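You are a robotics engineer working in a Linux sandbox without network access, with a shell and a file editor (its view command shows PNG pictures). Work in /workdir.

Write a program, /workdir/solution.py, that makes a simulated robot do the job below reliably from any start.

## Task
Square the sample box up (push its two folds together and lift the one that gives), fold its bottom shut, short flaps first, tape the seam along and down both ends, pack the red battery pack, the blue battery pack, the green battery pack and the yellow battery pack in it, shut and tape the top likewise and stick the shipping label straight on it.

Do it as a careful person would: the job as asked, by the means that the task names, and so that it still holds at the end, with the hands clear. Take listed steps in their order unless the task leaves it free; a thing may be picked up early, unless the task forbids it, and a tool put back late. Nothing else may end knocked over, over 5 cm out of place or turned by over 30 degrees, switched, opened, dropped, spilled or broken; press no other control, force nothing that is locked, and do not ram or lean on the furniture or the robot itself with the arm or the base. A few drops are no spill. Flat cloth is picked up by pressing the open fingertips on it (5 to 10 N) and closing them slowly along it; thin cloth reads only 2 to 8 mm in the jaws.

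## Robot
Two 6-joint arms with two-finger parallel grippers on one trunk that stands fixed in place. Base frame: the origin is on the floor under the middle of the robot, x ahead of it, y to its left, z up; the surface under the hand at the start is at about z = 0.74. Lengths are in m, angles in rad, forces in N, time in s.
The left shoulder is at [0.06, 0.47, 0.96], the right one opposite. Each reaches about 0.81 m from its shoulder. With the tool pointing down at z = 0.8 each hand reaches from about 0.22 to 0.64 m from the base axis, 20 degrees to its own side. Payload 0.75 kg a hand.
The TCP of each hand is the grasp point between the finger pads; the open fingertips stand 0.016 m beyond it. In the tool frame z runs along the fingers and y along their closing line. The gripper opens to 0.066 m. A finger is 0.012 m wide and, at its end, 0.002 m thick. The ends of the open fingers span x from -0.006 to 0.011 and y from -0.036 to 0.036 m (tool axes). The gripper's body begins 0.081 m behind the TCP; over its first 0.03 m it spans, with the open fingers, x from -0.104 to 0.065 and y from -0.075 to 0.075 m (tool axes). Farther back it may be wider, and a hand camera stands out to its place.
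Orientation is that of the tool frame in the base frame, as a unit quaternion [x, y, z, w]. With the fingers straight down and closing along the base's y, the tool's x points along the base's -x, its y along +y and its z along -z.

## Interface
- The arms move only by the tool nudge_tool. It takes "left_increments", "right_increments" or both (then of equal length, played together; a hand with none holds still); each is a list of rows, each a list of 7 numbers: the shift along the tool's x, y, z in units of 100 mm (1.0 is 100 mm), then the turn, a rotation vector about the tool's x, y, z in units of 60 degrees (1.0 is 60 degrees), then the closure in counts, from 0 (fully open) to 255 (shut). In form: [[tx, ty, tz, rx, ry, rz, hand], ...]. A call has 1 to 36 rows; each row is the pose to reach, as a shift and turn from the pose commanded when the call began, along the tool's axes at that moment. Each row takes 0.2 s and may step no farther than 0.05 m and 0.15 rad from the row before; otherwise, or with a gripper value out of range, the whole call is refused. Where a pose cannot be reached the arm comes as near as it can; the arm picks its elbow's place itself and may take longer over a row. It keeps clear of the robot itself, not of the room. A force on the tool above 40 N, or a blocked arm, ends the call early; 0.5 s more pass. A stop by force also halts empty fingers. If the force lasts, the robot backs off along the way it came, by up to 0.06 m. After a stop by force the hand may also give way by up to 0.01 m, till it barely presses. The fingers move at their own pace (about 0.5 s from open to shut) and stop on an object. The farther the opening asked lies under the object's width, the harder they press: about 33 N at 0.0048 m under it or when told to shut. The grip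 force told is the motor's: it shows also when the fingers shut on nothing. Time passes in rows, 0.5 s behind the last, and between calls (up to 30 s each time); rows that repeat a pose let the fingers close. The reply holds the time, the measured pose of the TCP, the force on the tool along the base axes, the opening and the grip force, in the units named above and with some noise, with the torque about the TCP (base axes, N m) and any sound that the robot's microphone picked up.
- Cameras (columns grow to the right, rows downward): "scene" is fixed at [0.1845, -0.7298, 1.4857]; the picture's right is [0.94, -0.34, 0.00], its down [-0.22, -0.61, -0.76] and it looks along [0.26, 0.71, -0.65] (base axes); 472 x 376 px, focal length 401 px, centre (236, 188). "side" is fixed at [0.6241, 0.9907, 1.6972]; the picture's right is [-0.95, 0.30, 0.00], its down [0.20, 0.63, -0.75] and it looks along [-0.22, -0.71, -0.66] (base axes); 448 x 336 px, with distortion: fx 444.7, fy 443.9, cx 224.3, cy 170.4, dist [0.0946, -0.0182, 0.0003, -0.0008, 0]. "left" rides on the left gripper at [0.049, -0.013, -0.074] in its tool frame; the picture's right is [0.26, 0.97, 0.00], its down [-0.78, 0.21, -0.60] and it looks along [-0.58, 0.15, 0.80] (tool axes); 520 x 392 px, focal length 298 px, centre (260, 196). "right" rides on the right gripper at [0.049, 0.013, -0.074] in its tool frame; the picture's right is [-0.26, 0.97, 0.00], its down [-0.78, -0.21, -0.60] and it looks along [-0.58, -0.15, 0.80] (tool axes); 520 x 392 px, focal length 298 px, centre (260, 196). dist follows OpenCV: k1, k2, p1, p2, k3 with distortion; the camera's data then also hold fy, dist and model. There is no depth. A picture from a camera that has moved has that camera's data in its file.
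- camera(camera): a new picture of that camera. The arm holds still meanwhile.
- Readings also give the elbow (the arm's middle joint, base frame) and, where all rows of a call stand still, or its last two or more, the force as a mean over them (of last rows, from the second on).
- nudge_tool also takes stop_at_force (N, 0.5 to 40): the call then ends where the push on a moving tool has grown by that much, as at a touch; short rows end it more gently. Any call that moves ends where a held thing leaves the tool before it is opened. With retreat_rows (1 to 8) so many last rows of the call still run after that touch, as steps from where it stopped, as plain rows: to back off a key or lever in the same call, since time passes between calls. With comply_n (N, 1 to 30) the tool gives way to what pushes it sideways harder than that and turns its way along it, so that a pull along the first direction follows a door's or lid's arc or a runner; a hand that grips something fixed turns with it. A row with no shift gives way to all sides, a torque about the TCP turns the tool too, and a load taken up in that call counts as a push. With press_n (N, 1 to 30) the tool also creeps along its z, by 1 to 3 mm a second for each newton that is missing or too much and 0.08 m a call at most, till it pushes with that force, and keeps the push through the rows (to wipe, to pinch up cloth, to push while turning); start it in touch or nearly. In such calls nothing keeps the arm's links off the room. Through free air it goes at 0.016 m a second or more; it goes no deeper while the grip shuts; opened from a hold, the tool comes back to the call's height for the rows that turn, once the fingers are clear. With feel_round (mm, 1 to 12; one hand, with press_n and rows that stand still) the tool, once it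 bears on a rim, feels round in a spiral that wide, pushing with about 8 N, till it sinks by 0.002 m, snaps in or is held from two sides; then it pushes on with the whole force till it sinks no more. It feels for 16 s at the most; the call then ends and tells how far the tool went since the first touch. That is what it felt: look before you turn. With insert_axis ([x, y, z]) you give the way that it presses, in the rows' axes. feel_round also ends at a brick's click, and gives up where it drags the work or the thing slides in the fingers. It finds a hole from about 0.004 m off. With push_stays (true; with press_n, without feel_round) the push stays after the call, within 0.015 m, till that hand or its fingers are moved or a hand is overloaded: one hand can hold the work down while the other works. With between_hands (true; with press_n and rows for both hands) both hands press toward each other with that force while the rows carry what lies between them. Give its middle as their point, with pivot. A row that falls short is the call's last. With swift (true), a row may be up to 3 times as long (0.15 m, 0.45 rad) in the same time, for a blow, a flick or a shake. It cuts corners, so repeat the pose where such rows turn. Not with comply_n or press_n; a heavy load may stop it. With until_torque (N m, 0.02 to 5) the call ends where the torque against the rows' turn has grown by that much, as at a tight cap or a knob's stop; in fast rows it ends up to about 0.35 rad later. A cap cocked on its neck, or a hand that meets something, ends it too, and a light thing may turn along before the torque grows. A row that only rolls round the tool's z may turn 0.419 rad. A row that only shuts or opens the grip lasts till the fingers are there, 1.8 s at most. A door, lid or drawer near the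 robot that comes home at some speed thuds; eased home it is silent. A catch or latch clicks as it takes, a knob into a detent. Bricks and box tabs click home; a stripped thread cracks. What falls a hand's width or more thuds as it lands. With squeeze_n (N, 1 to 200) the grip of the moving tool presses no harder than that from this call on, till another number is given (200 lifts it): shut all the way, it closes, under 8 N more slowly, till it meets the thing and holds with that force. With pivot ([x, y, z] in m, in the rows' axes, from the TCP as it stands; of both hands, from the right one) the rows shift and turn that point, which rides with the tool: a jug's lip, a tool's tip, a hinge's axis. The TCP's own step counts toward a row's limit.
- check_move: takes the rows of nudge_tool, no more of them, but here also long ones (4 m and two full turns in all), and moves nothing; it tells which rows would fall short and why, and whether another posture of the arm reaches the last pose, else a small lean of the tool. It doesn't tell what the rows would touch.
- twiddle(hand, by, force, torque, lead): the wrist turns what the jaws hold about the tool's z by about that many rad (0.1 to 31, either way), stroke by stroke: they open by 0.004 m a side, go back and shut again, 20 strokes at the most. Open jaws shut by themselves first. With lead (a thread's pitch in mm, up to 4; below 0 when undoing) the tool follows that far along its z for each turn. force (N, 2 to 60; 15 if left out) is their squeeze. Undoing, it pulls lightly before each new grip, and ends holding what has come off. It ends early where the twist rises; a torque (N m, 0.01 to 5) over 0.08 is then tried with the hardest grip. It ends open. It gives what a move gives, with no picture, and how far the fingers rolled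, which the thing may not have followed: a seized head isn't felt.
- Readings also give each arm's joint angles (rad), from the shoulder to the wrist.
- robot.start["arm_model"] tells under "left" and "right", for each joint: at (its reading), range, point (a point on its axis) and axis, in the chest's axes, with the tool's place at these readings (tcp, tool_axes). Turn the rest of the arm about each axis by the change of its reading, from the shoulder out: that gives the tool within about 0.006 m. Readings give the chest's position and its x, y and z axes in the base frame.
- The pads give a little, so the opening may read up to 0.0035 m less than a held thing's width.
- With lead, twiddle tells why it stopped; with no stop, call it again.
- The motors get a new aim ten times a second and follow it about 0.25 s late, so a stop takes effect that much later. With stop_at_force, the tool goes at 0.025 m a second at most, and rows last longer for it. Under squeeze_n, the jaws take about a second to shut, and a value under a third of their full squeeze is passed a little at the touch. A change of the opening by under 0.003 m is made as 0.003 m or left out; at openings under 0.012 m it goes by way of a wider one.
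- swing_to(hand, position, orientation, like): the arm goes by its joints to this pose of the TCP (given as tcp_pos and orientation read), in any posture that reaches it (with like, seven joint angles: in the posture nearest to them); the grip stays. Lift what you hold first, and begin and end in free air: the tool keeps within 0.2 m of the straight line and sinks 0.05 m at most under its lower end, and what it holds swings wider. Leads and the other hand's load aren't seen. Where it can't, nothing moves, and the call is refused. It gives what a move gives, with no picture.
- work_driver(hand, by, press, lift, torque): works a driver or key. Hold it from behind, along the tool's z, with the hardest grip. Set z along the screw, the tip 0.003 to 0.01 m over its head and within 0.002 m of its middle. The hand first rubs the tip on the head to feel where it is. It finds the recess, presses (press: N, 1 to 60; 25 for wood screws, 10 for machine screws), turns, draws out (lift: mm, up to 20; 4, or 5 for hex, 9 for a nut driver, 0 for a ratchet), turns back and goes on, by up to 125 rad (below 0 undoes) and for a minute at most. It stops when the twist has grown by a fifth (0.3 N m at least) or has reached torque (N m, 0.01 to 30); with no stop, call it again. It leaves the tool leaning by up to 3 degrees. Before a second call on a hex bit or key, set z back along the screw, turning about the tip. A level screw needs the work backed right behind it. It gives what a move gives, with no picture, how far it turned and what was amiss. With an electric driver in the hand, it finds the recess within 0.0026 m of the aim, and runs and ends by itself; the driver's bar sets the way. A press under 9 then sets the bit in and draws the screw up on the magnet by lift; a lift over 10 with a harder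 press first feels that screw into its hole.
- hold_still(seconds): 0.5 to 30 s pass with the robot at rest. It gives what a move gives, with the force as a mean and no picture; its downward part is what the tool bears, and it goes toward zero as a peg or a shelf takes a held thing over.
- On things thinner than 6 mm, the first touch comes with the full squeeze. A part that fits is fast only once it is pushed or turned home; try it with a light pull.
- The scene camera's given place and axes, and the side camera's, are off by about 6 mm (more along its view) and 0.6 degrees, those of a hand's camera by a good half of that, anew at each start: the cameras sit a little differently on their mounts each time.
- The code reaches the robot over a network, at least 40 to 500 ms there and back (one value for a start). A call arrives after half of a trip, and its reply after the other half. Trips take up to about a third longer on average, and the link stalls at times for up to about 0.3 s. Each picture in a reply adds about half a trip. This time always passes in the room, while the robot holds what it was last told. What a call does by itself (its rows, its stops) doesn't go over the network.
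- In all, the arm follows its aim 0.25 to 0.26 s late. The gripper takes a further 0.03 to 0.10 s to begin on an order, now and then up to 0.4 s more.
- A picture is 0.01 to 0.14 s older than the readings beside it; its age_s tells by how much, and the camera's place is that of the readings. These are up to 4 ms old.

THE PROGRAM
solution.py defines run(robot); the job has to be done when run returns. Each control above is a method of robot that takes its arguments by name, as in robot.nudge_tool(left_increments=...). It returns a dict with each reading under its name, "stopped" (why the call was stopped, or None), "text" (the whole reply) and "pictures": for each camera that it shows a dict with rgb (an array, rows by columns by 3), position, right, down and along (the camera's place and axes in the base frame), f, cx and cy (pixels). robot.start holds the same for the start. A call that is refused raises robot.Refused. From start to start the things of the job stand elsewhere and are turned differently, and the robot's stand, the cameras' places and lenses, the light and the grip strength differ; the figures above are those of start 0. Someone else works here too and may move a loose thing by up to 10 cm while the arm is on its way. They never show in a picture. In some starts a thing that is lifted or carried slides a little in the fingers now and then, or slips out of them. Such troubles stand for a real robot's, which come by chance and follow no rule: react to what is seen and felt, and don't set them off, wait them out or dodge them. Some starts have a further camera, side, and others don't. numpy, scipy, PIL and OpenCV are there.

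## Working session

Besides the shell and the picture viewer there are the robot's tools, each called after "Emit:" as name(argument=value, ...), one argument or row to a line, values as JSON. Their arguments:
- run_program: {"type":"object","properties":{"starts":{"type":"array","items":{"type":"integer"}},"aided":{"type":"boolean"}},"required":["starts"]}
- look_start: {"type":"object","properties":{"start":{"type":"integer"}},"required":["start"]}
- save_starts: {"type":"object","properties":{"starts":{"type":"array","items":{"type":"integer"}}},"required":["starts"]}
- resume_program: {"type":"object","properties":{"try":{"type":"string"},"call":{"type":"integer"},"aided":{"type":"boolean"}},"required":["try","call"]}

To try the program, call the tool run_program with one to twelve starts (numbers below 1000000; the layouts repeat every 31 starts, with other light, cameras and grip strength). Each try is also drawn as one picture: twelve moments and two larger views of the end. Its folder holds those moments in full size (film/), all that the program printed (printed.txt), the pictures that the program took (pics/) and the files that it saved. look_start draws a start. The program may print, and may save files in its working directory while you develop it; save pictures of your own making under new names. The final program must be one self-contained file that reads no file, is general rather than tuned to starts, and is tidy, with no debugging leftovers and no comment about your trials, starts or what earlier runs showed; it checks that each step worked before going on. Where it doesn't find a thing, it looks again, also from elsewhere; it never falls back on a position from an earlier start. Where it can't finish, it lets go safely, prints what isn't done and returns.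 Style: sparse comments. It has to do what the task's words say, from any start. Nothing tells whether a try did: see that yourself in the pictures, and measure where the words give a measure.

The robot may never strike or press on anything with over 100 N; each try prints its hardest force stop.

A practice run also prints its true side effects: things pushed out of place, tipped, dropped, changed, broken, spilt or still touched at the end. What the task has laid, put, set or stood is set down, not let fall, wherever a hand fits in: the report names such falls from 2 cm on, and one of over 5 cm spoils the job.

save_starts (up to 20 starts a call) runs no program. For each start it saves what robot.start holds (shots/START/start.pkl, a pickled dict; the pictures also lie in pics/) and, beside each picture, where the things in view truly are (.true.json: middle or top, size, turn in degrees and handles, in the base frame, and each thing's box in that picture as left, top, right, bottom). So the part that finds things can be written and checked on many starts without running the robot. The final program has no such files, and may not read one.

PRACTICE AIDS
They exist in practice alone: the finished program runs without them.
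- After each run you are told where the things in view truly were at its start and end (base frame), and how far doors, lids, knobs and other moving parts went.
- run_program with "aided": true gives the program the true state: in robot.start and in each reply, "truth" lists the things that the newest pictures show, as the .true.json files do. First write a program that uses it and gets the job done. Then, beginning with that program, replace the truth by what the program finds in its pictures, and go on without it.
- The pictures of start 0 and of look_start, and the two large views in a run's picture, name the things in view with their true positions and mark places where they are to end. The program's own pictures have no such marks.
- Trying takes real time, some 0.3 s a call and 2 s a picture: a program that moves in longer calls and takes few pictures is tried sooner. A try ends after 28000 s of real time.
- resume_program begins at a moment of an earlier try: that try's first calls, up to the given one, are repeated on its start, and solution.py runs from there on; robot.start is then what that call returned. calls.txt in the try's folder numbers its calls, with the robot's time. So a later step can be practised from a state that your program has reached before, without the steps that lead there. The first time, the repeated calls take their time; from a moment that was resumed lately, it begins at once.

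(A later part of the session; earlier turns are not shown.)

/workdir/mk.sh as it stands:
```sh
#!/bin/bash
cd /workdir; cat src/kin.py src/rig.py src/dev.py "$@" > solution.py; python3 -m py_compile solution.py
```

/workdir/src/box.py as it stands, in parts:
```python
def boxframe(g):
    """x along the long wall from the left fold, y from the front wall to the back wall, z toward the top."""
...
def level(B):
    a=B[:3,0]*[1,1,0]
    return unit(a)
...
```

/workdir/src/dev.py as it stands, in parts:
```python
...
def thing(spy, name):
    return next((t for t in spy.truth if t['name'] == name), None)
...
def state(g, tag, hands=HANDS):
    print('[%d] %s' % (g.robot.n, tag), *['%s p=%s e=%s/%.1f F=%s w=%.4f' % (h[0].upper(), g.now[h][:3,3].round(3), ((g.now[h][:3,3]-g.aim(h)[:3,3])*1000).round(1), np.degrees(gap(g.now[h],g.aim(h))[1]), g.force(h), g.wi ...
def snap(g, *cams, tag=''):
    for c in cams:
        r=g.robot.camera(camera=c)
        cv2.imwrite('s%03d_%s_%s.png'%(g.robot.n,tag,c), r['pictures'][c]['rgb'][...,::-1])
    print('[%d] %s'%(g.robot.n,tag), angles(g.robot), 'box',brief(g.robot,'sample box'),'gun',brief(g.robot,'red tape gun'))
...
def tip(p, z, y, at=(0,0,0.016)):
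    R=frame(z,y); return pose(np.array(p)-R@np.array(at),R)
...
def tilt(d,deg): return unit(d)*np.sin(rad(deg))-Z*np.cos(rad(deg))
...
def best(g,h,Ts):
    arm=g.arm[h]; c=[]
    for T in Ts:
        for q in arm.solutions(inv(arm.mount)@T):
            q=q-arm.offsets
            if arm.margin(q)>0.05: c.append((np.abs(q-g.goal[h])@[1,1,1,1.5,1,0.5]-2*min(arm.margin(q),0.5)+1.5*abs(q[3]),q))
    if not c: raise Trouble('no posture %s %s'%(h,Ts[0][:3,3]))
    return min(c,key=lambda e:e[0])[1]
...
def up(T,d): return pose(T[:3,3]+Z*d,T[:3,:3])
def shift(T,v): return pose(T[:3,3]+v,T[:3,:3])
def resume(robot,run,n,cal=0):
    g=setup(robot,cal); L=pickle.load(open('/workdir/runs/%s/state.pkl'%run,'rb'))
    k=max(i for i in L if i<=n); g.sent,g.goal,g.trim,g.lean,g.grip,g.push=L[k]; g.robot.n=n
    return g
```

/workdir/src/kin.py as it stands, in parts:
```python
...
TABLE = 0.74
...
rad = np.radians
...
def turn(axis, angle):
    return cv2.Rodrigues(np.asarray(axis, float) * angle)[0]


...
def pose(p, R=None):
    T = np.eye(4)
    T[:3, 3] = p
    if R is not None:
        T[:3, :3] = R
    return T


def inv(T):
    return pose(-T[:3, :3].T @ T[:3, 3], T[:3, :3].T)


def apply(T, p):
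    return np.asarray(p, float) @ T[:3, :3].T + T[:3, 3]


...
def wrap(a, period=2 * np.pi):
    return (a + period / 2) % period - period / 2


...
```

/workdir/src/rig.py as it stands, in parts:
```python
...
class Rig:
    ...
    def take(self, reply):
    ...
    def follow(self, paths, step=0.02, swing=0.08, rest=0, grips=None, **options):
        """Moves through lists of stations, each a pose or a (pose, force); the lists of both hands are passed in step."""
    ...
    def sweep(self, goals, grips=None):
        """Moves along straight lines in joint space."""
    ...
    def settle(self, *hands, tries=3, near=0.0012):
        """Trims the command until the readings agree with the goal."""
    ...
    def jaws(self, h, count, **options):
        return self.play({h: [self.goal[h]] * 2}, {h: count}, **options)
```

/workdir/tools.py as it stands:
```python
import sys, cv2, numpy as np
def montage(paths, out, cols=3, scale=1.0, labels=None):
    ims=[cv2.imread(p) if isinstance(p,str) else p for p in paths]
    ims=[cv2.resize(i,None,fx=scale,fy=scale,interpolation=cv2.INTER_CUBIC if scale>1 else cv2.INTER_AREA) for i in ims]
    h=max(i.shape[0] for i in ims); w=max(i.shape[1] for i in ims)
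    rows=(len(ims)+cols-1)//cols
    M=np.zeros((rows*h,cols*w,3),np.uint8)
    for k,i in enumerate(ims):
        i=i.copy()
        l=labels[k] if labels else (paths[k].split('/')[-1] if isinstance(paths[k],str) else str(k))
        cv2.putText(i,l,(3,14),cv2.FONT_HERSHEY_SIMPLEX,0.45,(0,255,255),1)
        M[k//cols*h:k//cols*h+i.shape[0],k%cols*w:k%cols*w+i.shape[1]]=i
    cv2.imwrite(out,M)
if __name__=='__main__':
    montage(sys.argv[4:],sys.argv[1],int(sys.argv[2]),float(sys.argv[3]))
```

Emit:
resume_program(
  try="019_start0",
  call=247,
  aided=true,
)

```text
start 0: the program ran to its end; ended at 730 s after 44 calls; force stops 0; side effects: order back bottom is still touched; order front bottom is still touched; order gun is still touched; picture: runs/020_start0/film.png
truly, at the start (base frame, m): sample box middle [0.406, -0.097, 0.742], turned -71.0 degrees; battery pack middle [0.334, 0.134, 0.75], turned 167.0 degrees; sample box inside top [0.368, -0.11, 0.818], turned -71.0 degrees; battery pack middle [0.301, 0.311, 0.75], turned -67.0 degrees; battery pack middle [0.473, 0.112, 0.75], turned 18.0 degrees; battery pack middle [0.46, 0.237, 0.75], turned 10.0 degrees; shipping label middle [0.607, 0.198, 0.815], turned -85.0 degrees; sample box left bottom flap middle [0.319, -0.09, 0.748], turned to 0.0 degrees (shut 90.0, open 0.0); sample box front bottom flap middle [0.327, -0.124, 0.742], turned to 0.0 degrees (shut 90.0, open 0.0); sample box left wall middle [0.395, -0.064, 0.748], turned to 2.0 degrees (shut 90.0, open 0.0); sample box left top flap middle [0.47, -0.038, 0.748], turned to 0.0 degrees (shut 90.0, open 0.0); clipboard middle [0.5, 0.375, 0.746], turned -88.0 degrees; sample box back bottom flap middle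 [0.375, -0.266, 0.751], turned to 0.0 degrees (shut 90.0, open 0.0); sample box front top flap middle [0.485, -0.07, 0.742], turned to 0.0 degrees (shut 90.0, open 0.0); sample box back wall middle [0.454, -0.239, 0.751], turned to 178.0 degrees (shut 90.0, open 0.0); label feeder middle [0.633, 0.2, 0.777], turned -85.0 degrees
truly, at the end (base frame, m): sample box middle [0.399, -0.124, 0.861], turned -1.0 degrees; battery pack middle [0.299, 0.316, 0.77], turned 113.0 degrees; sample box inside top [0.4, -0.048, 0.901], turned -1.0 degrees; battery pack middle [0.301, 0.311, 0.75], turned -67.0 degrees; battery pack middle [0.457, 0.247, 0.77], turned 1.0 degrees; battery pack middle [0.459, 0.238, 0.75], turned 9.0 degrees; shipping label middle [0.607, 0.198, 0.815], turned -85.0 degrees; sample box front bottom flap middle [0.4, -0.086, 0.908], turned to 89.0 degrees (shut 90.0, open 0.0); sample box back bottom flap middle [0.408, -0.009, 0.907], turned to 90.3 degrees (shut 90.0, open 0.0); sample box left bottom flap middle [0.33, -0.048, 0.903], turned to 90.0 degrees (shut 90.0, open 0.0); red tape gun middle [0.439, -0.448, 0.825], turned 6.0 degrees; sample box right bottom flap middle [0.477, -0.047, 0.903], turned to 90.0 degrees (shut 90.0, open 0.0); sample box back wall middle [0.408, 0.029, 0.861], turned to 92.6 degrees (shut 90.0, open 0.0); sample box left wall middle [0.292, -0.046, 0.861], turned to 87.4 degrees (shut 90.0, open 0.0); sample box right wall middle [0.516, -0.05, 0.861], turned to 87.4 degrees (shut 90.0, open 0.0); sample box front top flap middle [0.399, -0.124, 0.778], turned to 0.6 degrees (shut 90.0, open 0.0)
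truly, parts that move: sample box left bottom flap turns from 90 (shut) to 0 (open) degrees: 0 at the start, 0 to 90 on the way, 90 at the end; sample box front bottom flap turns from 90 (shut) to 0 (open) degrees: 0 at the start, -0.7 to 90.3 on the way, 89 at the end; sample box left wall turns from 90 (shut) to 0 (open) degrees: 2 at the start, 2 to 89.6 on the way, 87.4 at the end; sample box left top flap turns from 90 (shut) to 0 (open) degrees: 0 at the start, 0 to 0 on the way, 0 at the end; sample box back bottom flap turns from 90 (shut) to 0 (open) degrees: 0 at the start, 0 to 90.3 on the way, 90.3 at the end; sample box front top flap turns from 90 (shut) to 0 (open) degrees: 0 at the start, -0.7 to 1.3 on the way, 0.6 at the end; sample box back wall turns from 90 (shut) to 0 (open) degrees: 178 at the start, 90.4 to 178 on the way, 92.6 at the end; sample box right wall turns from 90 (shut) to 0 (open) degrees: 89.6 at the start, 87.4 to 89.6 on the way, 87.4 at the end
[250] a bbf=53 btf=1 bw=93 fbf=53 ftf=-0 lbf=89 lw=87 rbf=89 rtf=-0 rw=87 box ([0.399, -0.125, 0.861], -1.0, 90) gun None
box [ 0.4033 -0.0478  0.8613] x [ 1.   -0.03  0.  ] bottom [-0. -0.  1.] res 0.0022 n=11
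[ 1.2181  0.7994  0.7044 -0.7077  1.3775  1.2326]
[257] held L p=[ 0.391 -0.048  0.928] e=[ 0.4 -0.4 11.4]/1.4 F=[-0.6 -0.3 16.4] w=0.0650
bbf=90 btf=2 bw=93 fbf=89 ftf=-0 lbf=90 ltf=0 lw=87 rbf=90 rw=87
4.286479949951172
[259] held bbf=90 btf=2 bw=93 fbf=89 ftf=-0 lbf=90 lw=87 rbf=90 rw=87 box ([0.399, -0.123, 0.861], -1.0, 90) gun None
[261] free bbf=53 btf=1 bw=93 fbf=53 ftf=1 lbf=89 ltf=0 lw=87 rbf=89 rw=87 box ([0.399, -0.125, 0.861], -1.0, 90) gun None
[262] held L p=[ 0.392 -0.047  0.928] e=[ 1.1  0.6 11.3]/1.0 F=[-0.7  0.3 15.8] w=0.0650
bbf=90 btf=2 bw=93 fbf=90 ftf=0 lbf=90 ltf=0 lw=87 rbf=90 rw=87
20.319307327270508
[264] held bbf=90 btf=2 bw=92 fbf=90 ftf=0 lbf=90 lw=88 rbf=90 rw=88 box ([0.399, -0.124, 0.861], -1.0, 90) gun None
[266] free bbf=53 btf=1 bw=93 fbf=53 ftf=1 lbf=90 ltf=0 lw=87 rbf=89 rw=87 box ([0.399, -0.125, 0.861], -1.0, 90) gun None
[267] held L p=[ 0.392 -0.047  0.928] e=[ 0.9  0.3 11.4]/1.4 F=[-0.5 -1.8 17.3] w=0.0653
bbf=90 btf=2 bw=93 fbf=89 ftf=1 lbf=90 ltf=0 lw=87 rbf=90 rw=87
65.2281858921051
[271] held bbf=90 btf=2 bw=93 fbf=89 ftf=0 lbf=90 lw=87 rbf=90 rw=87 box ([0.399, -0.124, 0.861], -1.0, 90) gun None
[273] free bbf=53 btf=1 bw=93 fbf=53 ftf=1 lbf=90 ltf=0 lw=87 rbf=89 rw=87 box ([0.399, -0.125, 0.861], -1.0, 90) gun None
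[280] pre bbf=90 btf=2 bw=93 fbf=89 ftf=1 lbf=90 lw=87 rbf=90 rw=87 box ([0.399, -0.125, 0.861], -1.0, 90) gun ([0.44, -0.45, 0.769], 6.0, 0)
[285] gun R p=[ 0.393 -0.472  0.765] e=[-0.3  0.2 -0.2]/0.5 F=[0.  0.4 3.8] w=0.0216
[287] gun bbf=90 bw=93 fbf=89 ftf=1 lbf=90 lw=87 rbf=90 rw=87 box ([0.399, -0.124, 0.861], -1.0, 90) gun ([0.44, -0.448, 0.769], 5.0, 0)
[288] lifted R p=[ 0.39  -0.472  0.842] e=[-2.9  0.4 -3.5]/1.2 F=[-0.3  0.  -6. ] w=0.0218
[289] lifted R p=[ 0.391 -0.472  0.842] e=[-1.8  0.2 -2.8]/1.1 F=[ 0.6  0.4 -5.2] w=0.0216
[-0.09, 0.24, 0.03]
[291] lifted bbf=90 bw=93 fbf=89 ftf=1 lbf=90 lw=87 rbf=90 rw=87 box ([0.399, -0.124, 0.861], -1.0, 90) gun ([0.439, -0.448, 0.825], 6.0, 23)
{'name': 'red tape gun', 'centre': [0.439, -0.448, 0.825], 'size': [0.307, 0.125, 0.058], 'yaw': 6.0, 'tilt': 23, 'foot_top_z': [0.737, 0.912], 'handles': [[0.356, -0.475, 0.861]]}
```

```bash
cd /workdir; ls runs/020_start0/*.png runs/003*/ runs/004*/ | head -60; python3 tools.py v/a.png 2 1.5 runs/020_start0/s280*_right.png runs/020_start0/s286*_right.png runs/020_start0/s290*_right.png runs/020_start0/s291*_side.png; ls v
```

```text
runs/020_start0/film.png
runs/020_start0/s249_a_side.png
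runs/020_start0/s250_a_scene.png
runs/020_start0/s259_held_side.png
runs/020_start0/s261_free_side.png
runs/020_start0/s264_held_side.png
runs/020_start0/s266_free_side.png
runs/020_start0/s271_held_side.png
runs/020_start0/s273_free_side.png
runs/020_start0/s280_pre_right.png
runs/020_start0/s286_gun_right.png
runs/020_start0/s287_gun_side.png
runs/020_start0/s290_lifted_right.png
runs/020_start0/s291_lifted_side.png

runs/003_start0/:
calls.txt
film
film.png
pics
printed.txt
solution.py

runs/004_start0/:
ba.pkl
ba2.pkl
calls.txt
film
film.png
log.pkl
pics
printed.txt
solution.py

runs/004_start8/:
ba.pkl
ba2.pkl
calls.txt
film
film.png
log.pkl
pics
printed.txt
solution.py
a.png
b.png
```

View /workdir/v/a.png

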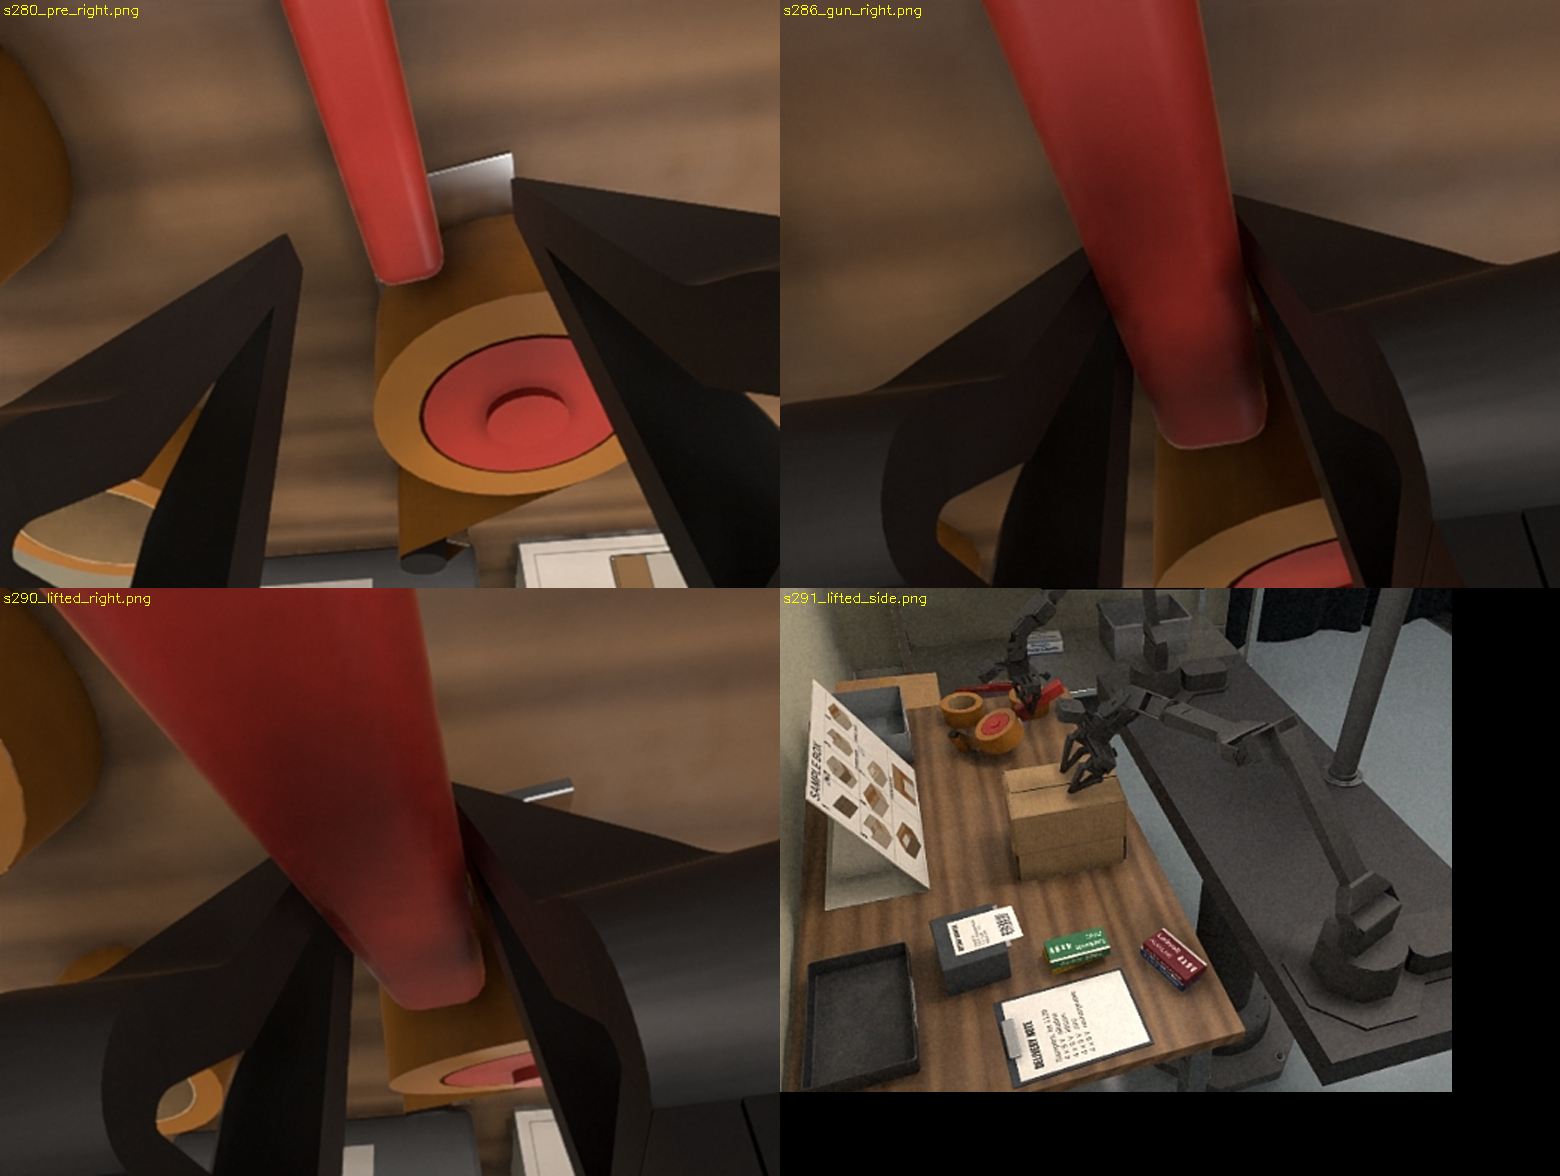

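```bash
cd /workdir; cat an.py; python3 - <<'E'
exec(open('an.py').read())
import glob
for r in ('004_start0','004_start8'):
    print(sorted(glob.glob('runs/%s/pics/*right.png'%r)))
E
python3 tools.py v/a.png 4 0.8 runs/004_start0/pics/*right.png
```

```text
exec(open('/workdir/src/kin.py').read()); exec(open('/workdir/src/rig.py').read())
import pickle,sys,glob
from tools import montage
np.set_printoptions(suppress=True,linewidth=200,precision=4)
def load(run): return pickle.load(open(glob.glob('/workdir/runs/%s*/log.pkl'%run)[0],'rb'))
def arms(cal):
    A={h:Arm(h) for h in HANDS}
    for h,(o,B,E) in pickle.load(open('/workdir/cal_%s.pkl'%cal,'rb')).items(): A[h].offsets,A[h].mount,A[h].eye=o,B,E
    return A
def views(L,A):
    V=[]
    for e in L:
        if e['call']=='camera':
            c=e['args']['camera']; p=e['reply']['pictures'][c]
            C=A[c].tool(e['q'][c])@A[c].eye if c in HANDS else pose(p['position'],np.column_stack([p['right'],p['down'],p['along']]))
            V.append(dict(n=e['n'],cam=c,C=C,img=p['rgb'],f=p['f'],c=np.array([p['cx'],p['cy']]),truth=e['reply'].get('truth'),q=e['q']))
    return V
def proj(v,p):
    q=apply(inv(v['C']),p); return q[...,:2]/q[...,2:]*v['f']+v['c']
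def ortho(v,G,xr,yr,z,res=0.0005,grid=0.01):
    xs=np.arange(*xr,res); ys=np.arange(yr[1],yr[0],-res); XX,YY=np.meshgrid(xs,ys)
    uv=(proj(v,apply(G,np.stack([XX,YY,XX*0+z],-1)))-0.5).astype(np.float32)
    im=cv2.remap(v['img'][...,::-1],uv[...,0],uv[...,1],cv2.INTER_CUBIC).copy()
    for x in np.arange(np.ceil(xr[0]/grid),xr[1]/grid):
        for y in np.arange(np.ceil(yr[0]/grid),yr[1]/grid):
            cv2.circle(im,(int(round((x*grid-xr[0])/res)),int(round((yr[1]-y*grid)/res))),2 if x%5==0 and y%5==0 else 0,(0,255,0) if x or y else (255,255,0),-1)
    return im
['runs/004_start0/pics/000_right.png', 'runs/004_start0/pics/002_right.png', 'runs/004_start0/pics/083_right.png', 'runs/004_start0/pics/085_right.png', 'runs/004_start0/pics/088_right.png', 'runs/004_start0/pics/090_right.png', 'runs/004_start0/pics/093_right.png', 'runs/004_start0/pics/095_right.png', 'runs/004_start0/pics/097_right.png', 'runs/004_start0/pics/100_right.png', 'runs/004_start0/pics/102_right.png', 'runs/004_start0/pics/105_right.png', 'runs/004_start0/pics/107_right.png', 'runs/004_start0/pics/109_right.png', 'runs/004_start0/pics/112_right.png', 'runs/004_start0/pics/114_right.png', 'runs/004_start0/pics/116_right.png', 'runs/004_start0/pics/119_right.png', 'runs/004_start0/pics/121_right.png', 'runs/004_start0/pics/123_right.png', 'runs/004_start0/pics/125_right.png', 'runs/004_start0/pics/128_right.png', 'runs/004_start0/pics/130_right.png', 'runs/004_start0/pics/132_right.png', 'runs/004_start0/pics/134_right.png', 'runs/004_start0/pics/137_right.png', 'runs/004_start0/pics/139_right.png', 'runs/004_start0/pics/141_right.png', 'runs/004_start0/pics/143_right.png', 'runs/004_start0/pics/146_right.png', 'runs/004_start0/pics/148_right.png', 'runs/004_start0/pics/150_right.png']
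['runs/004_start8/pics/000_right.png', 'runs/004_start8/pics/002_right.png', 'runs/004_start8/pics/080_right.png', 'runs/004_start8/pics/082_right.png', 'runs/004_start8/pics/085_right.png', 'runs/004_start8/pics/087_right.png', 'runs/004_start8/pics/090_right.png', 'runs/004_start8/pics/092_right.png', 'runs/004_start8/pics/094_right.png', 'runs/004_start8/pics/097_right.png', 'runs/004_start8/pics/099_right.png', 'runs/004_start8/pics/101_right.png', 'runs/004_start8/pics/104_right.png', 'runs/004_start8/pics/106_right.png', 'runs/004_start8/pics/108_right.png', 'runs/004_start8/pics/111_right.png', 'runs/004_start8/pics/113_right.png', 'runs/004_start8/pics/115_right.png', 'runs/004_start8/pics/118_right.png', 'runs/004_start8/pics/120_right.png', 'runs/004_start8/pics/122_right.png', 'runs/004_start8/pics/124_right.png', 'runs/004_start8/pics/127_right.png', 'runs/004_start8/pics/129_right.png', 'runs/004_start8/pics/131_right.png', 'runs/004_start8/pics/133_right.png', 'runs/004_start8/pics/136_right.png', 'runs/004_start8/pics/138_right.png', 'runs/004_start8/pics/140_right.png', 'runs/004_start8/pics/142_right.png', 'runs/004_start8/pics/145_right.png', 'runs/004_start8/pics/147_right.png']
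```

View /workdir/v/a.png

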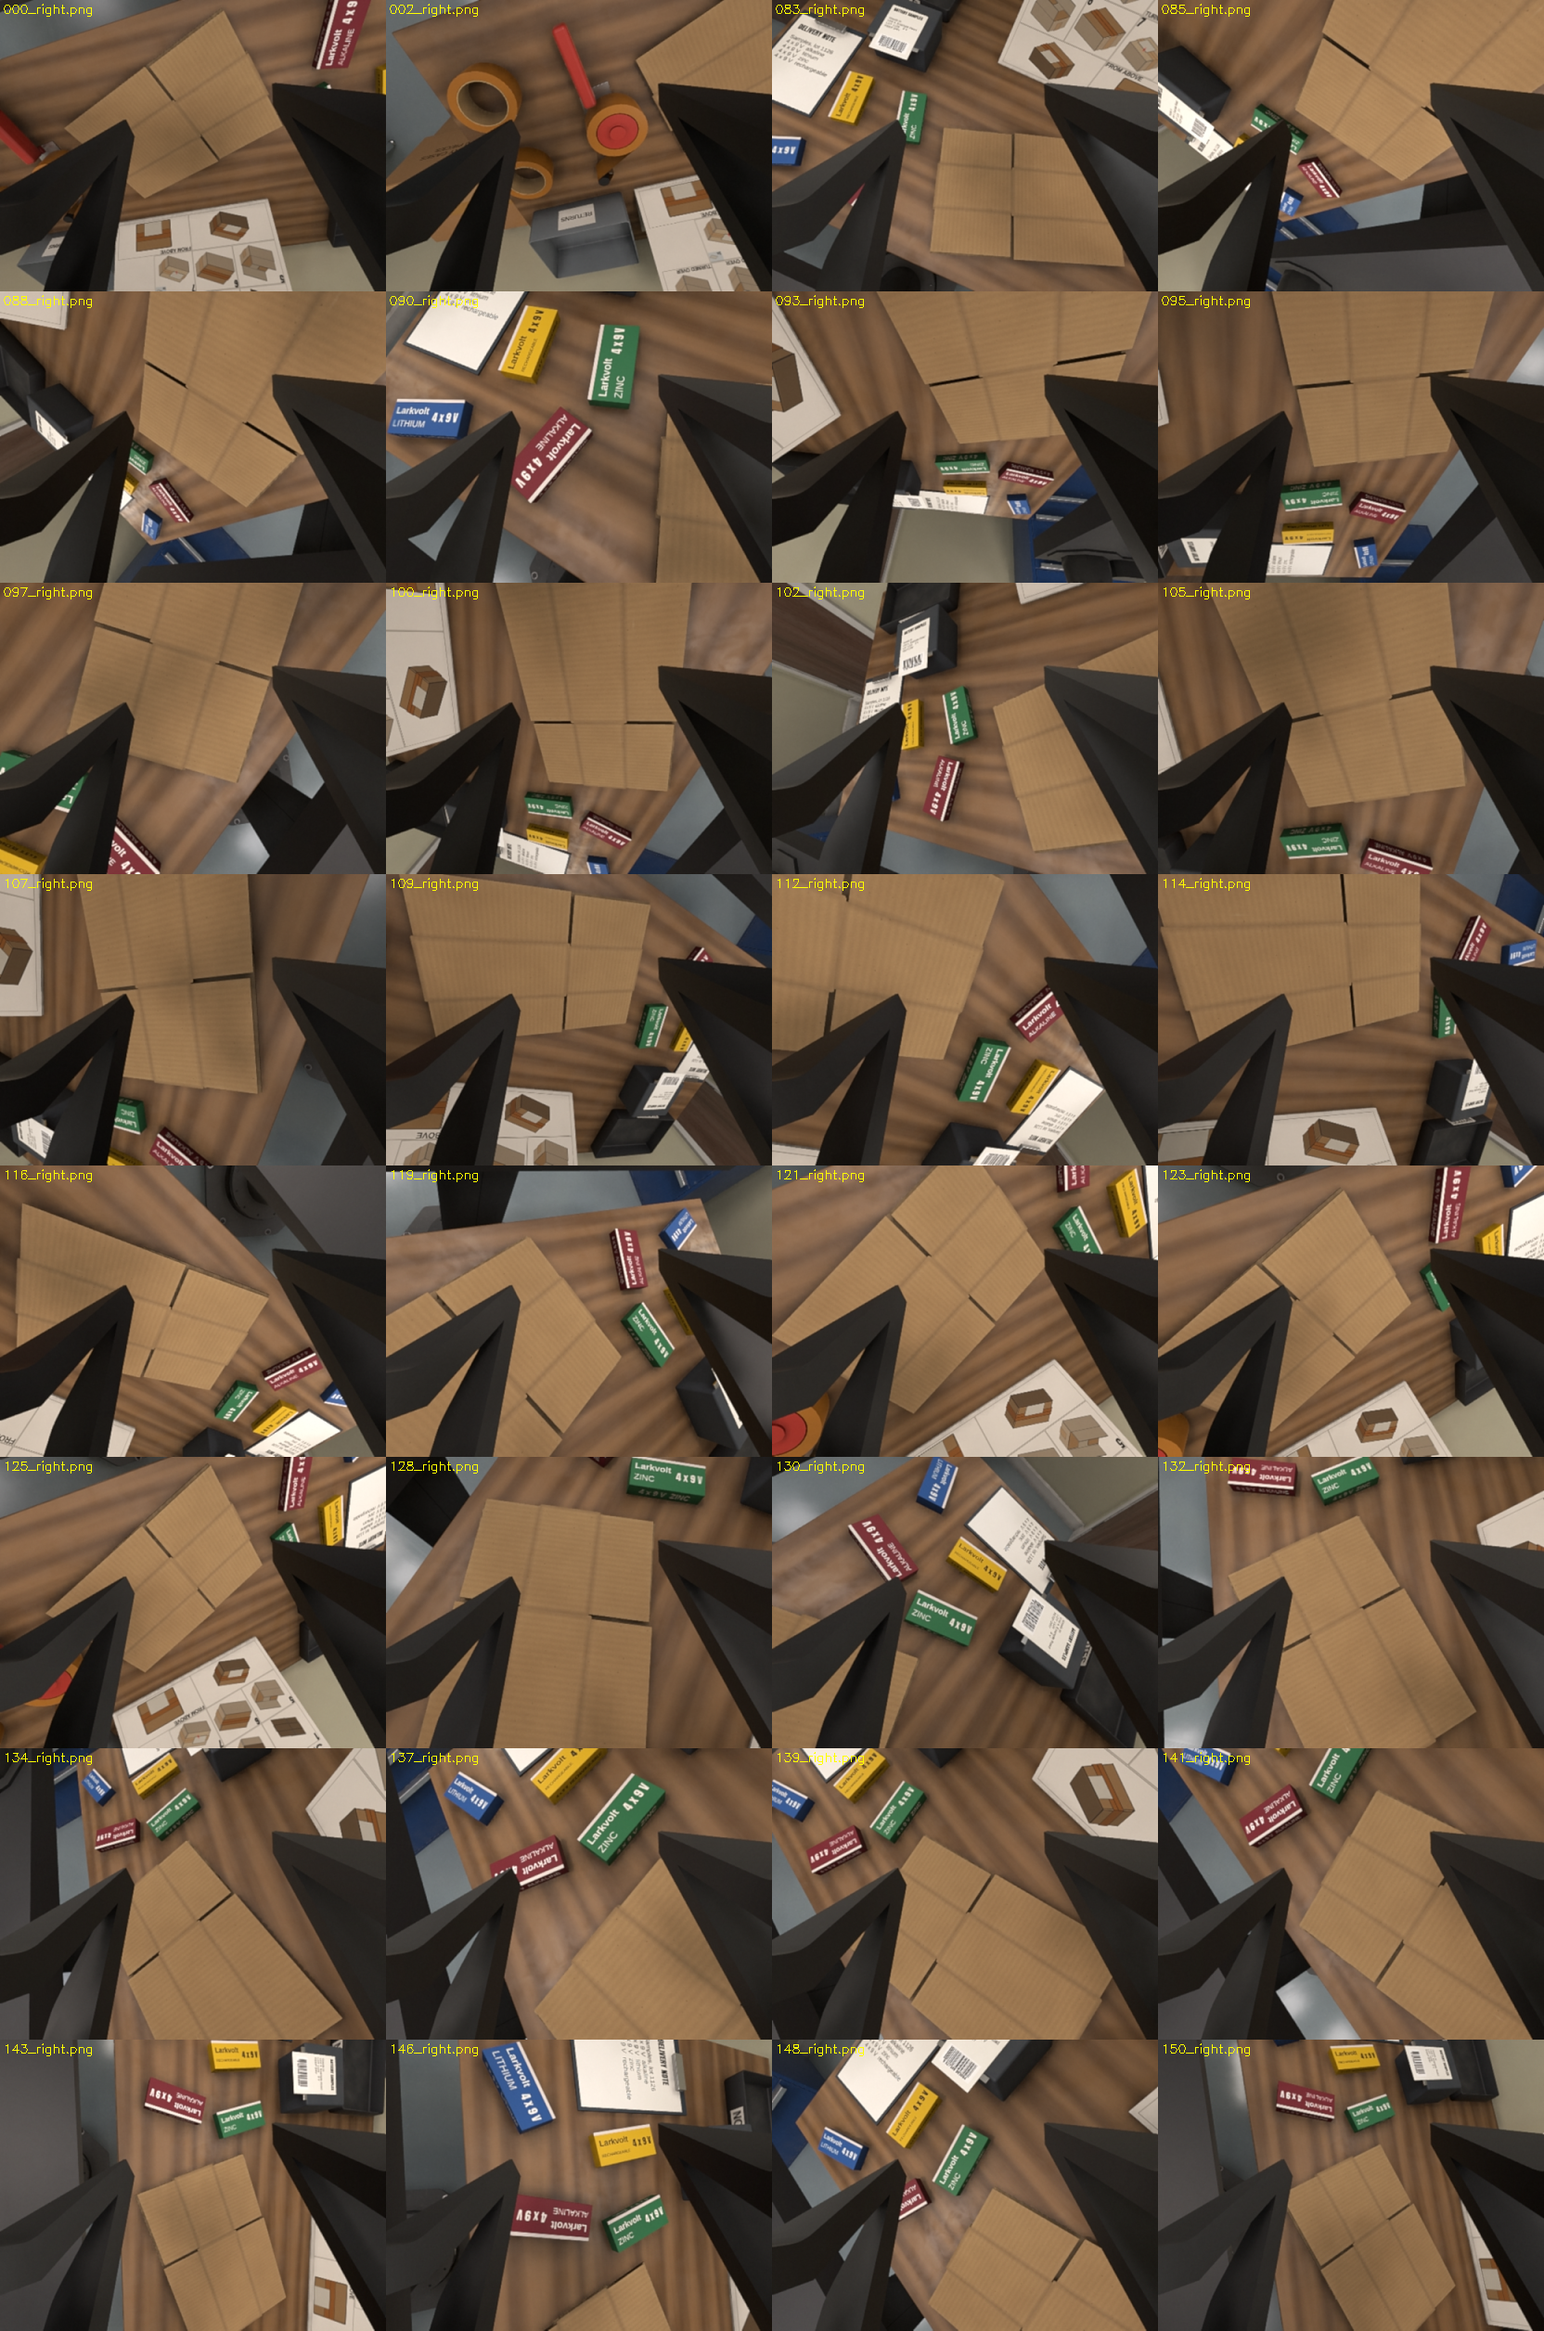

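```bash
cd /workdir; cat >> src/box.py <<'E'
def gunpose(g):
    t=thing(g.robot,'red tape gun'); return pose(np.r_[t['centre'][:2],TABLE],turn(Z,rad(t['yaw'])))
def gunerr(g,G):
    t=thing(g.robot,'red tape gun')
    if t is None: print('gun unseen'); return
    c=apply(inv(G),t['centre'])-[0,0,0.029]; hd=apply(inv(G),t['handles'][0])-[-0.094,-0.0175,0.029]
    print('  gun err centre',(c*1000).round(),'handle',(hd*1000).round(),'in-plane %.1f out %.1f'%(np.degrees((c-hd)[1]/0.094),np.degrees((c-hd)[2]/0.094)),'tq',g.last.get('right_wrist_torque'),'w',g.width['right'])
E
cat > src/e16.py <<'E'
def main(robot):
    g=resume(robot,'020_start0',280); h='right'; snap(g,'right',tag='a'); arm=g.arm[h]
    for t,x,flip in ((0,-0.041,0),(25,-0.030,0),(45,-0.028,0)):
        G=gunpose(g); L=tip([x,-0.017,0.008],tilt(X,t),Y,(0.003,0,0.016)); T=G@L; H=inv(L)
        back=pose([0,0,-0.06])
        g.sweep({h:best(g,h,[T@back])},{h:60}); g.settle(h); g.follow({h:T},step=0.01); g.settle(h); g.jaws(h,255); state(g,'gun %d'%t,[h])
        arm.centre=apply(H,[0.02,0,0.025]); arm.load=4.0
        g.follow({h:up(T,0.10)},step=0.008); g.take(g.robot.hold_still(seconds=2)); state(g,'lifted',[h]); snap(g,'right',tag='lifted'); gunerr(g,g.now[h]@H)
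        U=pose([0.46,-0.36,1.0],turn(X,np.pi/2))@L
        try:
            g.follow({h:[up(T,0.2),U]}); g.take(g.robot.hold_still(seconds=2)); state(g,'upright',[h]); snap(g,'side',tag='upright'); gunerr(g,g.now[h]@H)
            g.follow({h:[up(T,0.2),up(T,0.10)]}); snap(g,'right',tag='back'); gunerr(g,g.now[h]@H)
        except Trouble as e: print(e)
        g.follow({h:T},step=0.008); arm.load=0; g.jaws(h,60); g.follow({h:T@back}); snap(g,'right',tag='put')
E
./mk.sh src/box.py src/e16.py
```

```text
(no output)
```

Emit:
resume_program(
  try="020_start0",
  call=280,
  aided=true,
)

```text
start 0: the program ran to its end; ended at 803 s after 40 calls; force stops 1, the hardest at 40 N; side effects: order back bottom is still touched; order front bottom is still touched; picture: runs/021_start0/film.png
truly, at the start (base frame, m): sample box middle [0.406, -0.097, 0.742], turned -71.0 degrees; battery pack middle [0.334, 0.134, 0.75], turned 167.0 degrees; sample box inside top [0.368, -0.11, 0.818], turned -71.0 degrees; battery pack middle [0.301, 0.311, 0.75], turned -67.0 degrees; battery pack middle [0.473, 0.112, 0.75], turned 18.0 degrees; battery pack middle [0.46, 0.237, 0.75], turned 10.0 degrees; shipping label middle [0.607, 0.198, 0.815], turned -85.0 degrees; sample box left bottom flap middle [0.319, -0.09, 0.748], turned to 0.0 degrees (shut 90.0, open 0.0); sample box front bottom flap middle [0.327, -0.124, 0.742], turned to 0.0 degrees (shut 90.0, open 0.0); sample box left wall middle [0.395, -0.064, 0.748], turned to 2.0 degrees (shut 90.0, open 0.0); sample box left top flap middle [0.47, -0.038, 0.748], turned to 0.0 degrees (shut 90.0, open 0.0); clipboard middle [0.5, 0.375, 0.746], turned -88.0 degrees; sample box back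 bottom flap middle [0.375, -0.266, 0.751], turned to 0.0 degrees (shut 90.0, open 0.0); sample box front top flap middle [0.485, -0.07, 0.742], turned to 0.0 degrees (shut 90.0, open 0.0); sample box back wall middle [0.454, -0.239, 0.751], turned to 178.0 degrees (shut 90.0, open 0.0); label feeder middle [0.633, 0.2, 0.777], turned -85.0 degrees
truly, at the end (base frame, m): sample box middle [0.399, -0.125, 0.861], turned -1.0 degrees; battery pack middle [0.299, 0.316, 0.77], turned 113.0 degrees; sample box inside top [0.4, -0.048, 0.901], turned -1.0 degrees; battery pack middle [0.301, 0.311, 0.75], turned -67.0 degrees; battery pack middle [0.457, 0.247, 0.77], turned 1.0 degrees; battery pack middle [0.459, 0.238, 0.75], turned 9.0 degrees; shipping label middle [0.607, 0.198, 0.815], turned -85.0 degrees; sample box front bottom flap middle [0.4, -0.087, 0.911], turned to 84.7 degrees (shut 90.0, open 0.0); sample box back bottom flap middle [0.408, -0.01, 0.91], turned to 86.4 degrees (shut 90.0, open 0.0); sample box left bottom flap middle [0.33, -0.048, 0.903], turned to 90.0 degrees (shut 90.0, open 0.0); sample box right bottom flap middle [0.477, -0.048, 0.903], turned to 90.0 degrees (shut 90.0, open 0.0); sample box back wall middle [0.408, 0.029, 0.861], turned to 92.6 degrees (shut 90.0, open 0.0); red tape gun middle [0.51, -0.437, 0.769], turned -3.0 degrees; sample box right wall middle [0.516, -0.05, 0.861], turned to 87.4 degrees (shut 90.0, open 0.0); sample box front top flap middle [0.399, -0.124, 0.778], turned to 1.0 degrees (shut 90.0, open 0.0); sample box back top flap middle [0.408, 0.028, 0.778], turned to 1.0 degrees (shut 90.0, open 0.0)
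truly, parts that move: sample box left bottom flap turns from 90 (shut) to 0 (open) degrees: 0 at the start, 0 to 90 on the way, 90 at the end; sample box front bottom flap turns from 90 (shut) to 0 (open) degrees: 0 at the start, 0 to 89.8 on the way, 84.7 at the end; sample box left wall turns from 90 (shut) to 0 (open) degrees: 2 at the start, 2 to 87.5 on the way, 87.4 at the end; sample box left top flap turns from 90 (shut) to 0 (open) degrees: 0 at the start, 0 to 0 on the way, 0 at the end; sample box back bottom flap turns from 90 (shut) to 0 (open) degrees: 0 at the start, 0 to 90.3 on the way, 86.4 at the end; sample box front top flap turns from 90 (shut) to 0 (open) degrees: 0 at the start, -0.4 to 1.3 on the way, 1 at the end; sample box back wall turns from 90 (shut) to 0 (open) degrees: 178 at the start, 92.5 to 178 on the way, 92.6 at the end; sample box right bottom flap turns from 90 (shut) to 0 (open) degrees: 89.3 at the start, 89.3 to 90 on the way, 90 at the end
ut bbf=90 bw=93 fbf=89 ftf=0 lbf=90 lw=87 rbf=90 rw=87 box ([0.399, -0.124, 0.861], -1.0, 90) gun ([0.444, -0.45, 0.769], 5.0, 0)
[306] gun 25 R p=[ 0.411 -0.468  0.764] e=[-0.8  2.2  0.1]/0.6 F=[0.8 1.1 2.8] w=0.0218
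[308] lifted R p=[ 0.407 -0.469  0.861] e=[-5.   0.7 -3.2]/0.4 F=[-0.1 -0.4 -6.3] w=0.0216
[309] lifted bbf=90 bw=93 fbf=89 ftf=0 lbf=90 lw=87 rbf=90 rw=87 box ([0.399, -0.124, 0.861], -1.0, 90) gun ([0.438, -0.447, 0.845], 6.0, 3)
  gun err centre [ -1.   2. -21.] handle [  0.   1. -17.] in-plane 0.9 out -2.1 tq [-0.14, 0.18, 0.04] w 0.0216
[311] upright R p=[ 0.418 -0.381  0.979] e=[-7.9  3.  -4. ]/2.2 F=[ 0.6 -1.  -2.3] w=0.0216
[312] upright bbf=90 bw=93 fbf=89 ftf=0 lbf=90 lw=87 rbf=90 rw=87 box ([0.399, -0.124, 0.861], -1.0, 90) gun ([0.451, -0.365, 0.996], 4.0, 91)
  gun err centre [ -1.   1. -20.] handle [ -1.  -1. -15.] in-plane 1.0 out -3.1 tq [-0.15, 0.26, -0.04] w 0.0216
[314] back bbf=90 bw=93 fbf=89 ftf=0 lbf=90 lw=87 rbf=90 rw=87 box ([0.399, -0.124, 0.861], -1.0, 90) gun ([0.438, -0.448, 0.845], 5.0, 3)
  gun err centre [ -1.   3. -22.] handle [ -0.   1. -18.] in-plane 0.7 out -2.8 tq [-0.14, 0.27, -0.03] w 0.0216
[318] put bbf=90 btf=2 bw=93 fbf=89 lbf=90 lw=87 rbf=90 rw=87 box ([0.399, -0.124, 0.861], -1.0, 90) gun ([0.456, -0.442, 0.769], 6.0, 0)
   [320] stopped in row 6 (right hand): the force on the tool passed its limit at 40 N (the readings are from after the stop); the commanded pose is now the measured one
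Traceback (most recent call last):
  File "solution.py", line 309, in run
    try: main(robot)
         ~~~~^^^^^^^
  File "solution.py", line 436, in main
    g.sweep({h:best(g,h,[T@back])},{h:60}); g.settle(h); g.follow({h:T},step=0.01); g.settle(h); g.jaws(h,255); state(g,'gun %d'%t,[h])
                                                         ~~~~~~~~^^^^^^^^^^^^^^^^^
  File "solution.py", line 238, in follow
    return self.play({h: self.track(h, P + P[-1:] * rest) for h, P in poses.items()}, grips,
           ~~~~~~~~~^^^^^^^^^^^^^^^^^^^^^^^^^^^^^^^^^^^^^^^^^^^^^^^^^^^^^^^^^^^^^^^^^^^^^^^^
  File "solution.py", line 211, in play
    raise Stopped(self.last['stopped'])
<run_path>.Stopped: stopped in row 6 (right hand): the force on the tool passed its limit at 40 N (the readings are from after the stop); the commanded pose is now the measured one
```

```bash
cd /workdir; grep -E "gun|lifted R|upright R" runs/021_start0/printed.txt | sed 's/bbf.*gun/gun/' | head -16 | cut -c1-170; python3 tools.py v/a.png 3 1.0 runs/021_start0/s*_lifted_right.png runs/021_start0/s*_upright_side.png runs/021_start0/s*put_right.png
```

```text
[281] a gun ([0.44, -0.45, 0.769], 6.0, 0)
[287] gun 0 R p=[ 0.402 -0.471  0.763] e=[-2.   0.3 -1. ]/0.6 F=[ 1.3 -0.6  0. ] w=0.0218
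[289] lifted R p=[ 0.404 -0.472  0.865] e=[ 0.1 -0.6  0.8]/0.7 F=[ 0.4  0.6 -5.7] w=0.0218
[290] lifted gun ([0.444, -0.448, 0.861], 7.0, 14)
  gun err centre [ 4.  2. -9.] handle [ 7.  2. 13.] in-plane 0.2 out -13.2 tq [-0.12, 0.22, 0.02] w 0.0218
[292] upright R p=[ 0.421 -0.385  0.984] e=[-0.7 -0.8  1.3]/0.5 F=[ 1.  -0.1 -3. ] w=0.0218
[293] upright gun ([0.463, -0.378, 1.002], 19.0, 90)
  gun err centre [  4.   0. -12.] handle [ 9.  1. 19.] in-plane -0.0 out -18.5 tq [-0.17, 0.3, 0.02] w 0.0218
[295] back gun ([0.445, -0.451, 0.856], 6.0, 21)
  gun err centre [  5.   2. -15.] handle [11.  2. 18.] in-plane -0.1 out -20.0 tq [-0.13, 0.27, 0.0] w 0.0218
[299] put gun ([0.444, -0.45, 0.769], 5.0, 0)
[306] gun 25 R p=[ 0.411 -0.468  0.764] e=[-0.8  2.2  0.1]/0.6 F=[0.8 1.1 2.8] w=0.0218
[308] lifted R p=[ 0.407 -0.469  0.861] e=[-5.   0.7 -3.2]/0.4 F=[-0.1 -0.4 -6.3] w=0.0216
[309] lifted gun ([0.438, -0.447, 0.845], 6.0, 3)
  gun err centre [ -1.   2. -21.] handle [  0.   1. -17.] in-plane 0.9 out -2.1 tq [-0.14, 0.18, 0.04] w 0.0216
[311] upright R p=[ 0.418 -0.381  0.979] e=[-7.9  3.  -4. ]/2.2 F=[ 0.6 -1.  -2.3] w=0.0216
```

View /workdir/v/a.png

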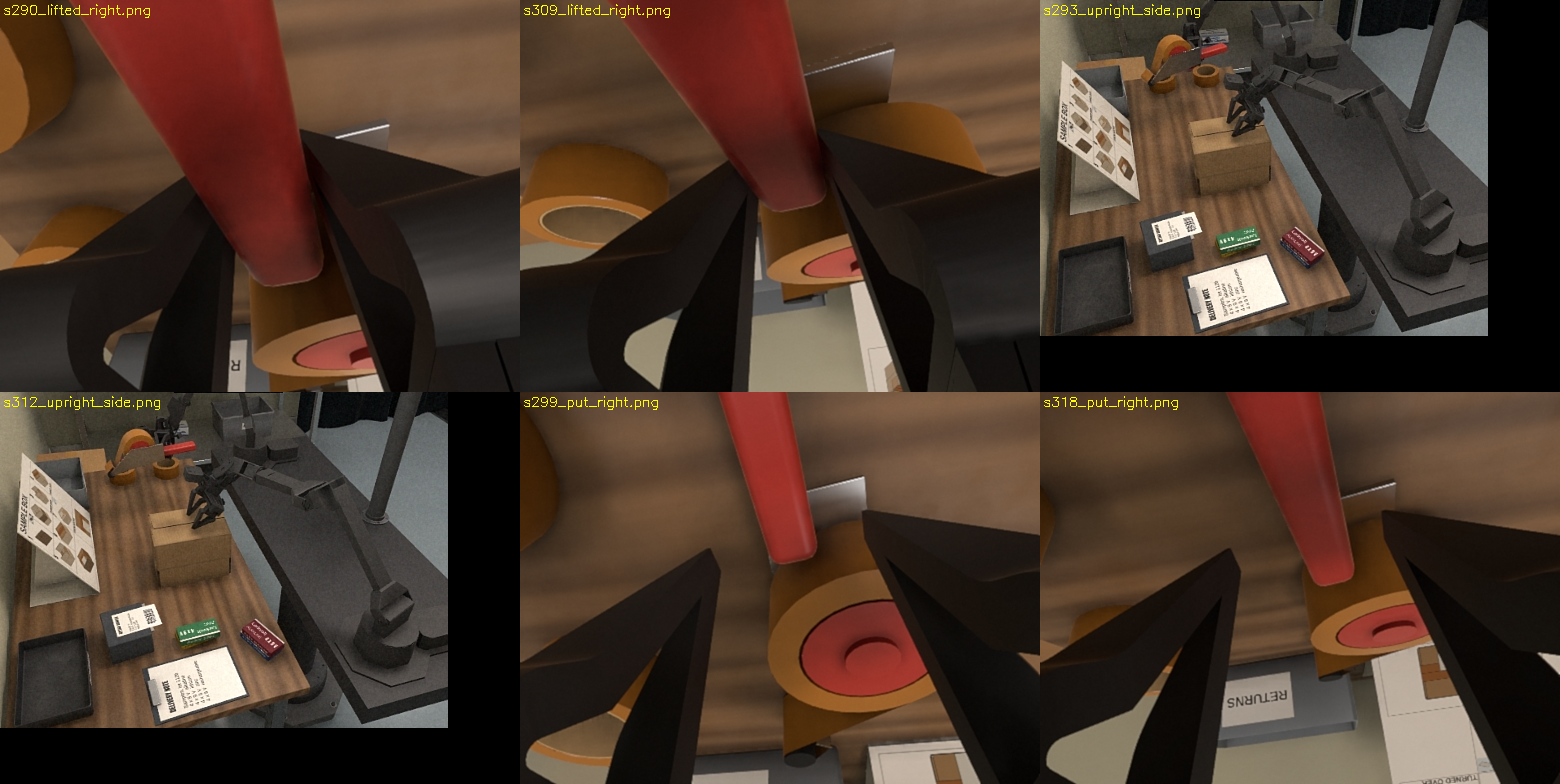

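```bash
cd /workdir; cat >> src/box.py <<'E'
ROLLER=np.array([0.1425,-0.0505,0.029])
def inhand(g,H):
    t=thing(g.robot,'red tape gun'); Ti=inv(g.now['right'])
    Q=apply(Ti,[t['centre'],t['handles'][0]]); P=apply(H,[[0,0,0.029],[-0.094,-0.0175,0.029]])
    dp,dq=P[0]-P[1],Q[0]-Q[1]; ang=np.arctan2(dq[0],dq[2])-np.arctan2(dp[0],dp[2]); R=turn(Y,wrap(ang))
    M=pose((Q.mean(0)-R@P.mean(0))*[1,0,1],R); print('  inhand turn %.1f shift'%np.degrees(wrap(ang)),((Q-P)*1000).round().tolist())
    return M@H
def gunat(top,a,d,z,psi):
    b=np.cross(Z,a); R=turn(b,rad(psi))@np.column_stack([a,Z,-b])
    return pose(top+a*d+Z*z-R@ROLLER,R)
def tapeinfo(g): print('  ',[ {k:v for k,v in t.items()} for t in g.robot.truth if 'tape' in t['name'] and 'gun' not in t['name'] and 'spare' not in t['name']])
E
cat > src/e17.py <<'E'
def main(robot):
    g=resume(robot,'021_start0',312); h='right'; snap(g,'side',tag='a'); arm=g.arm[h]; rim=TABLE+0.166
    H=inhand(g,inv(tip([-0.030,-0.017,0.008],tilt(X,25),Y,(0.003,0,0.016)))); arm.centre=apply(H,[0.02,0,0.025]); arm.load=4.0; arm.point=apply(H,ROLLER)
    B=boxframe(g); a=level(B); a=a if a[0]>0 else -a; b=np.cross(Z,a); top=np.r_[B[:2,3],rim+0.0018]
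    pickle.dump((H,top,a),open('tape.pkl','wb'))
    P=lambda d,z,psi: gunat(top,a,d,z,psi)@inv(H)
    W=0.1136; r=0.012
    g.follow({h:[shift(P(0.15,0.04,45),-b*0.2),P(0.16,0.02,80),P(W+r+0.015,-0.04,85)]}); g.settle(h); state(g,'wall',[h]); snap(g,'side','scene',tag='before'); inhand(g,H)
    g.follow({h:[P(W+r,-0.04,85),(P(W+r,-0.04,85),-3*a)]},step=0.004,rest=2); state(g,'press',[h]); snap(g,'side',tag='press')
    for z in (-0.025,-0.01,0.0):
        g.follow({h:(P(W+r,z,85),-3*a+Z*2)},step=0.004); state(g,'up',[h]); print(g.last['right_wrist_torque'])
    snap(g,'side','scene',tag='corner'); inhand(g,H); tapeinfo(g)
    g.follow({h:[(P(W+r*np.cos(t),r*np.sin(t),85),-3*(a*np.cos(t)+Z*np.sin(t))+2*(Z*np.cos(t)-a*np.sin(t))) for t in (0.5,1.0,1.57)]},step=0.004); state(g,'over',[h])
    for d in (0.09,0.07,0.05):
        g.follow({h:(P(d,r,85),-4*Z-2*a)},step=0.005); state(g,'top',[h]); print(g.last['right_wrist_torque'])
    snap(g,'side','scene','left',tag='top'); inhand(g,H); tapeinfo(g)
E
./mk.sh src/box.py src/e17.py
```

```text
(no output)
```

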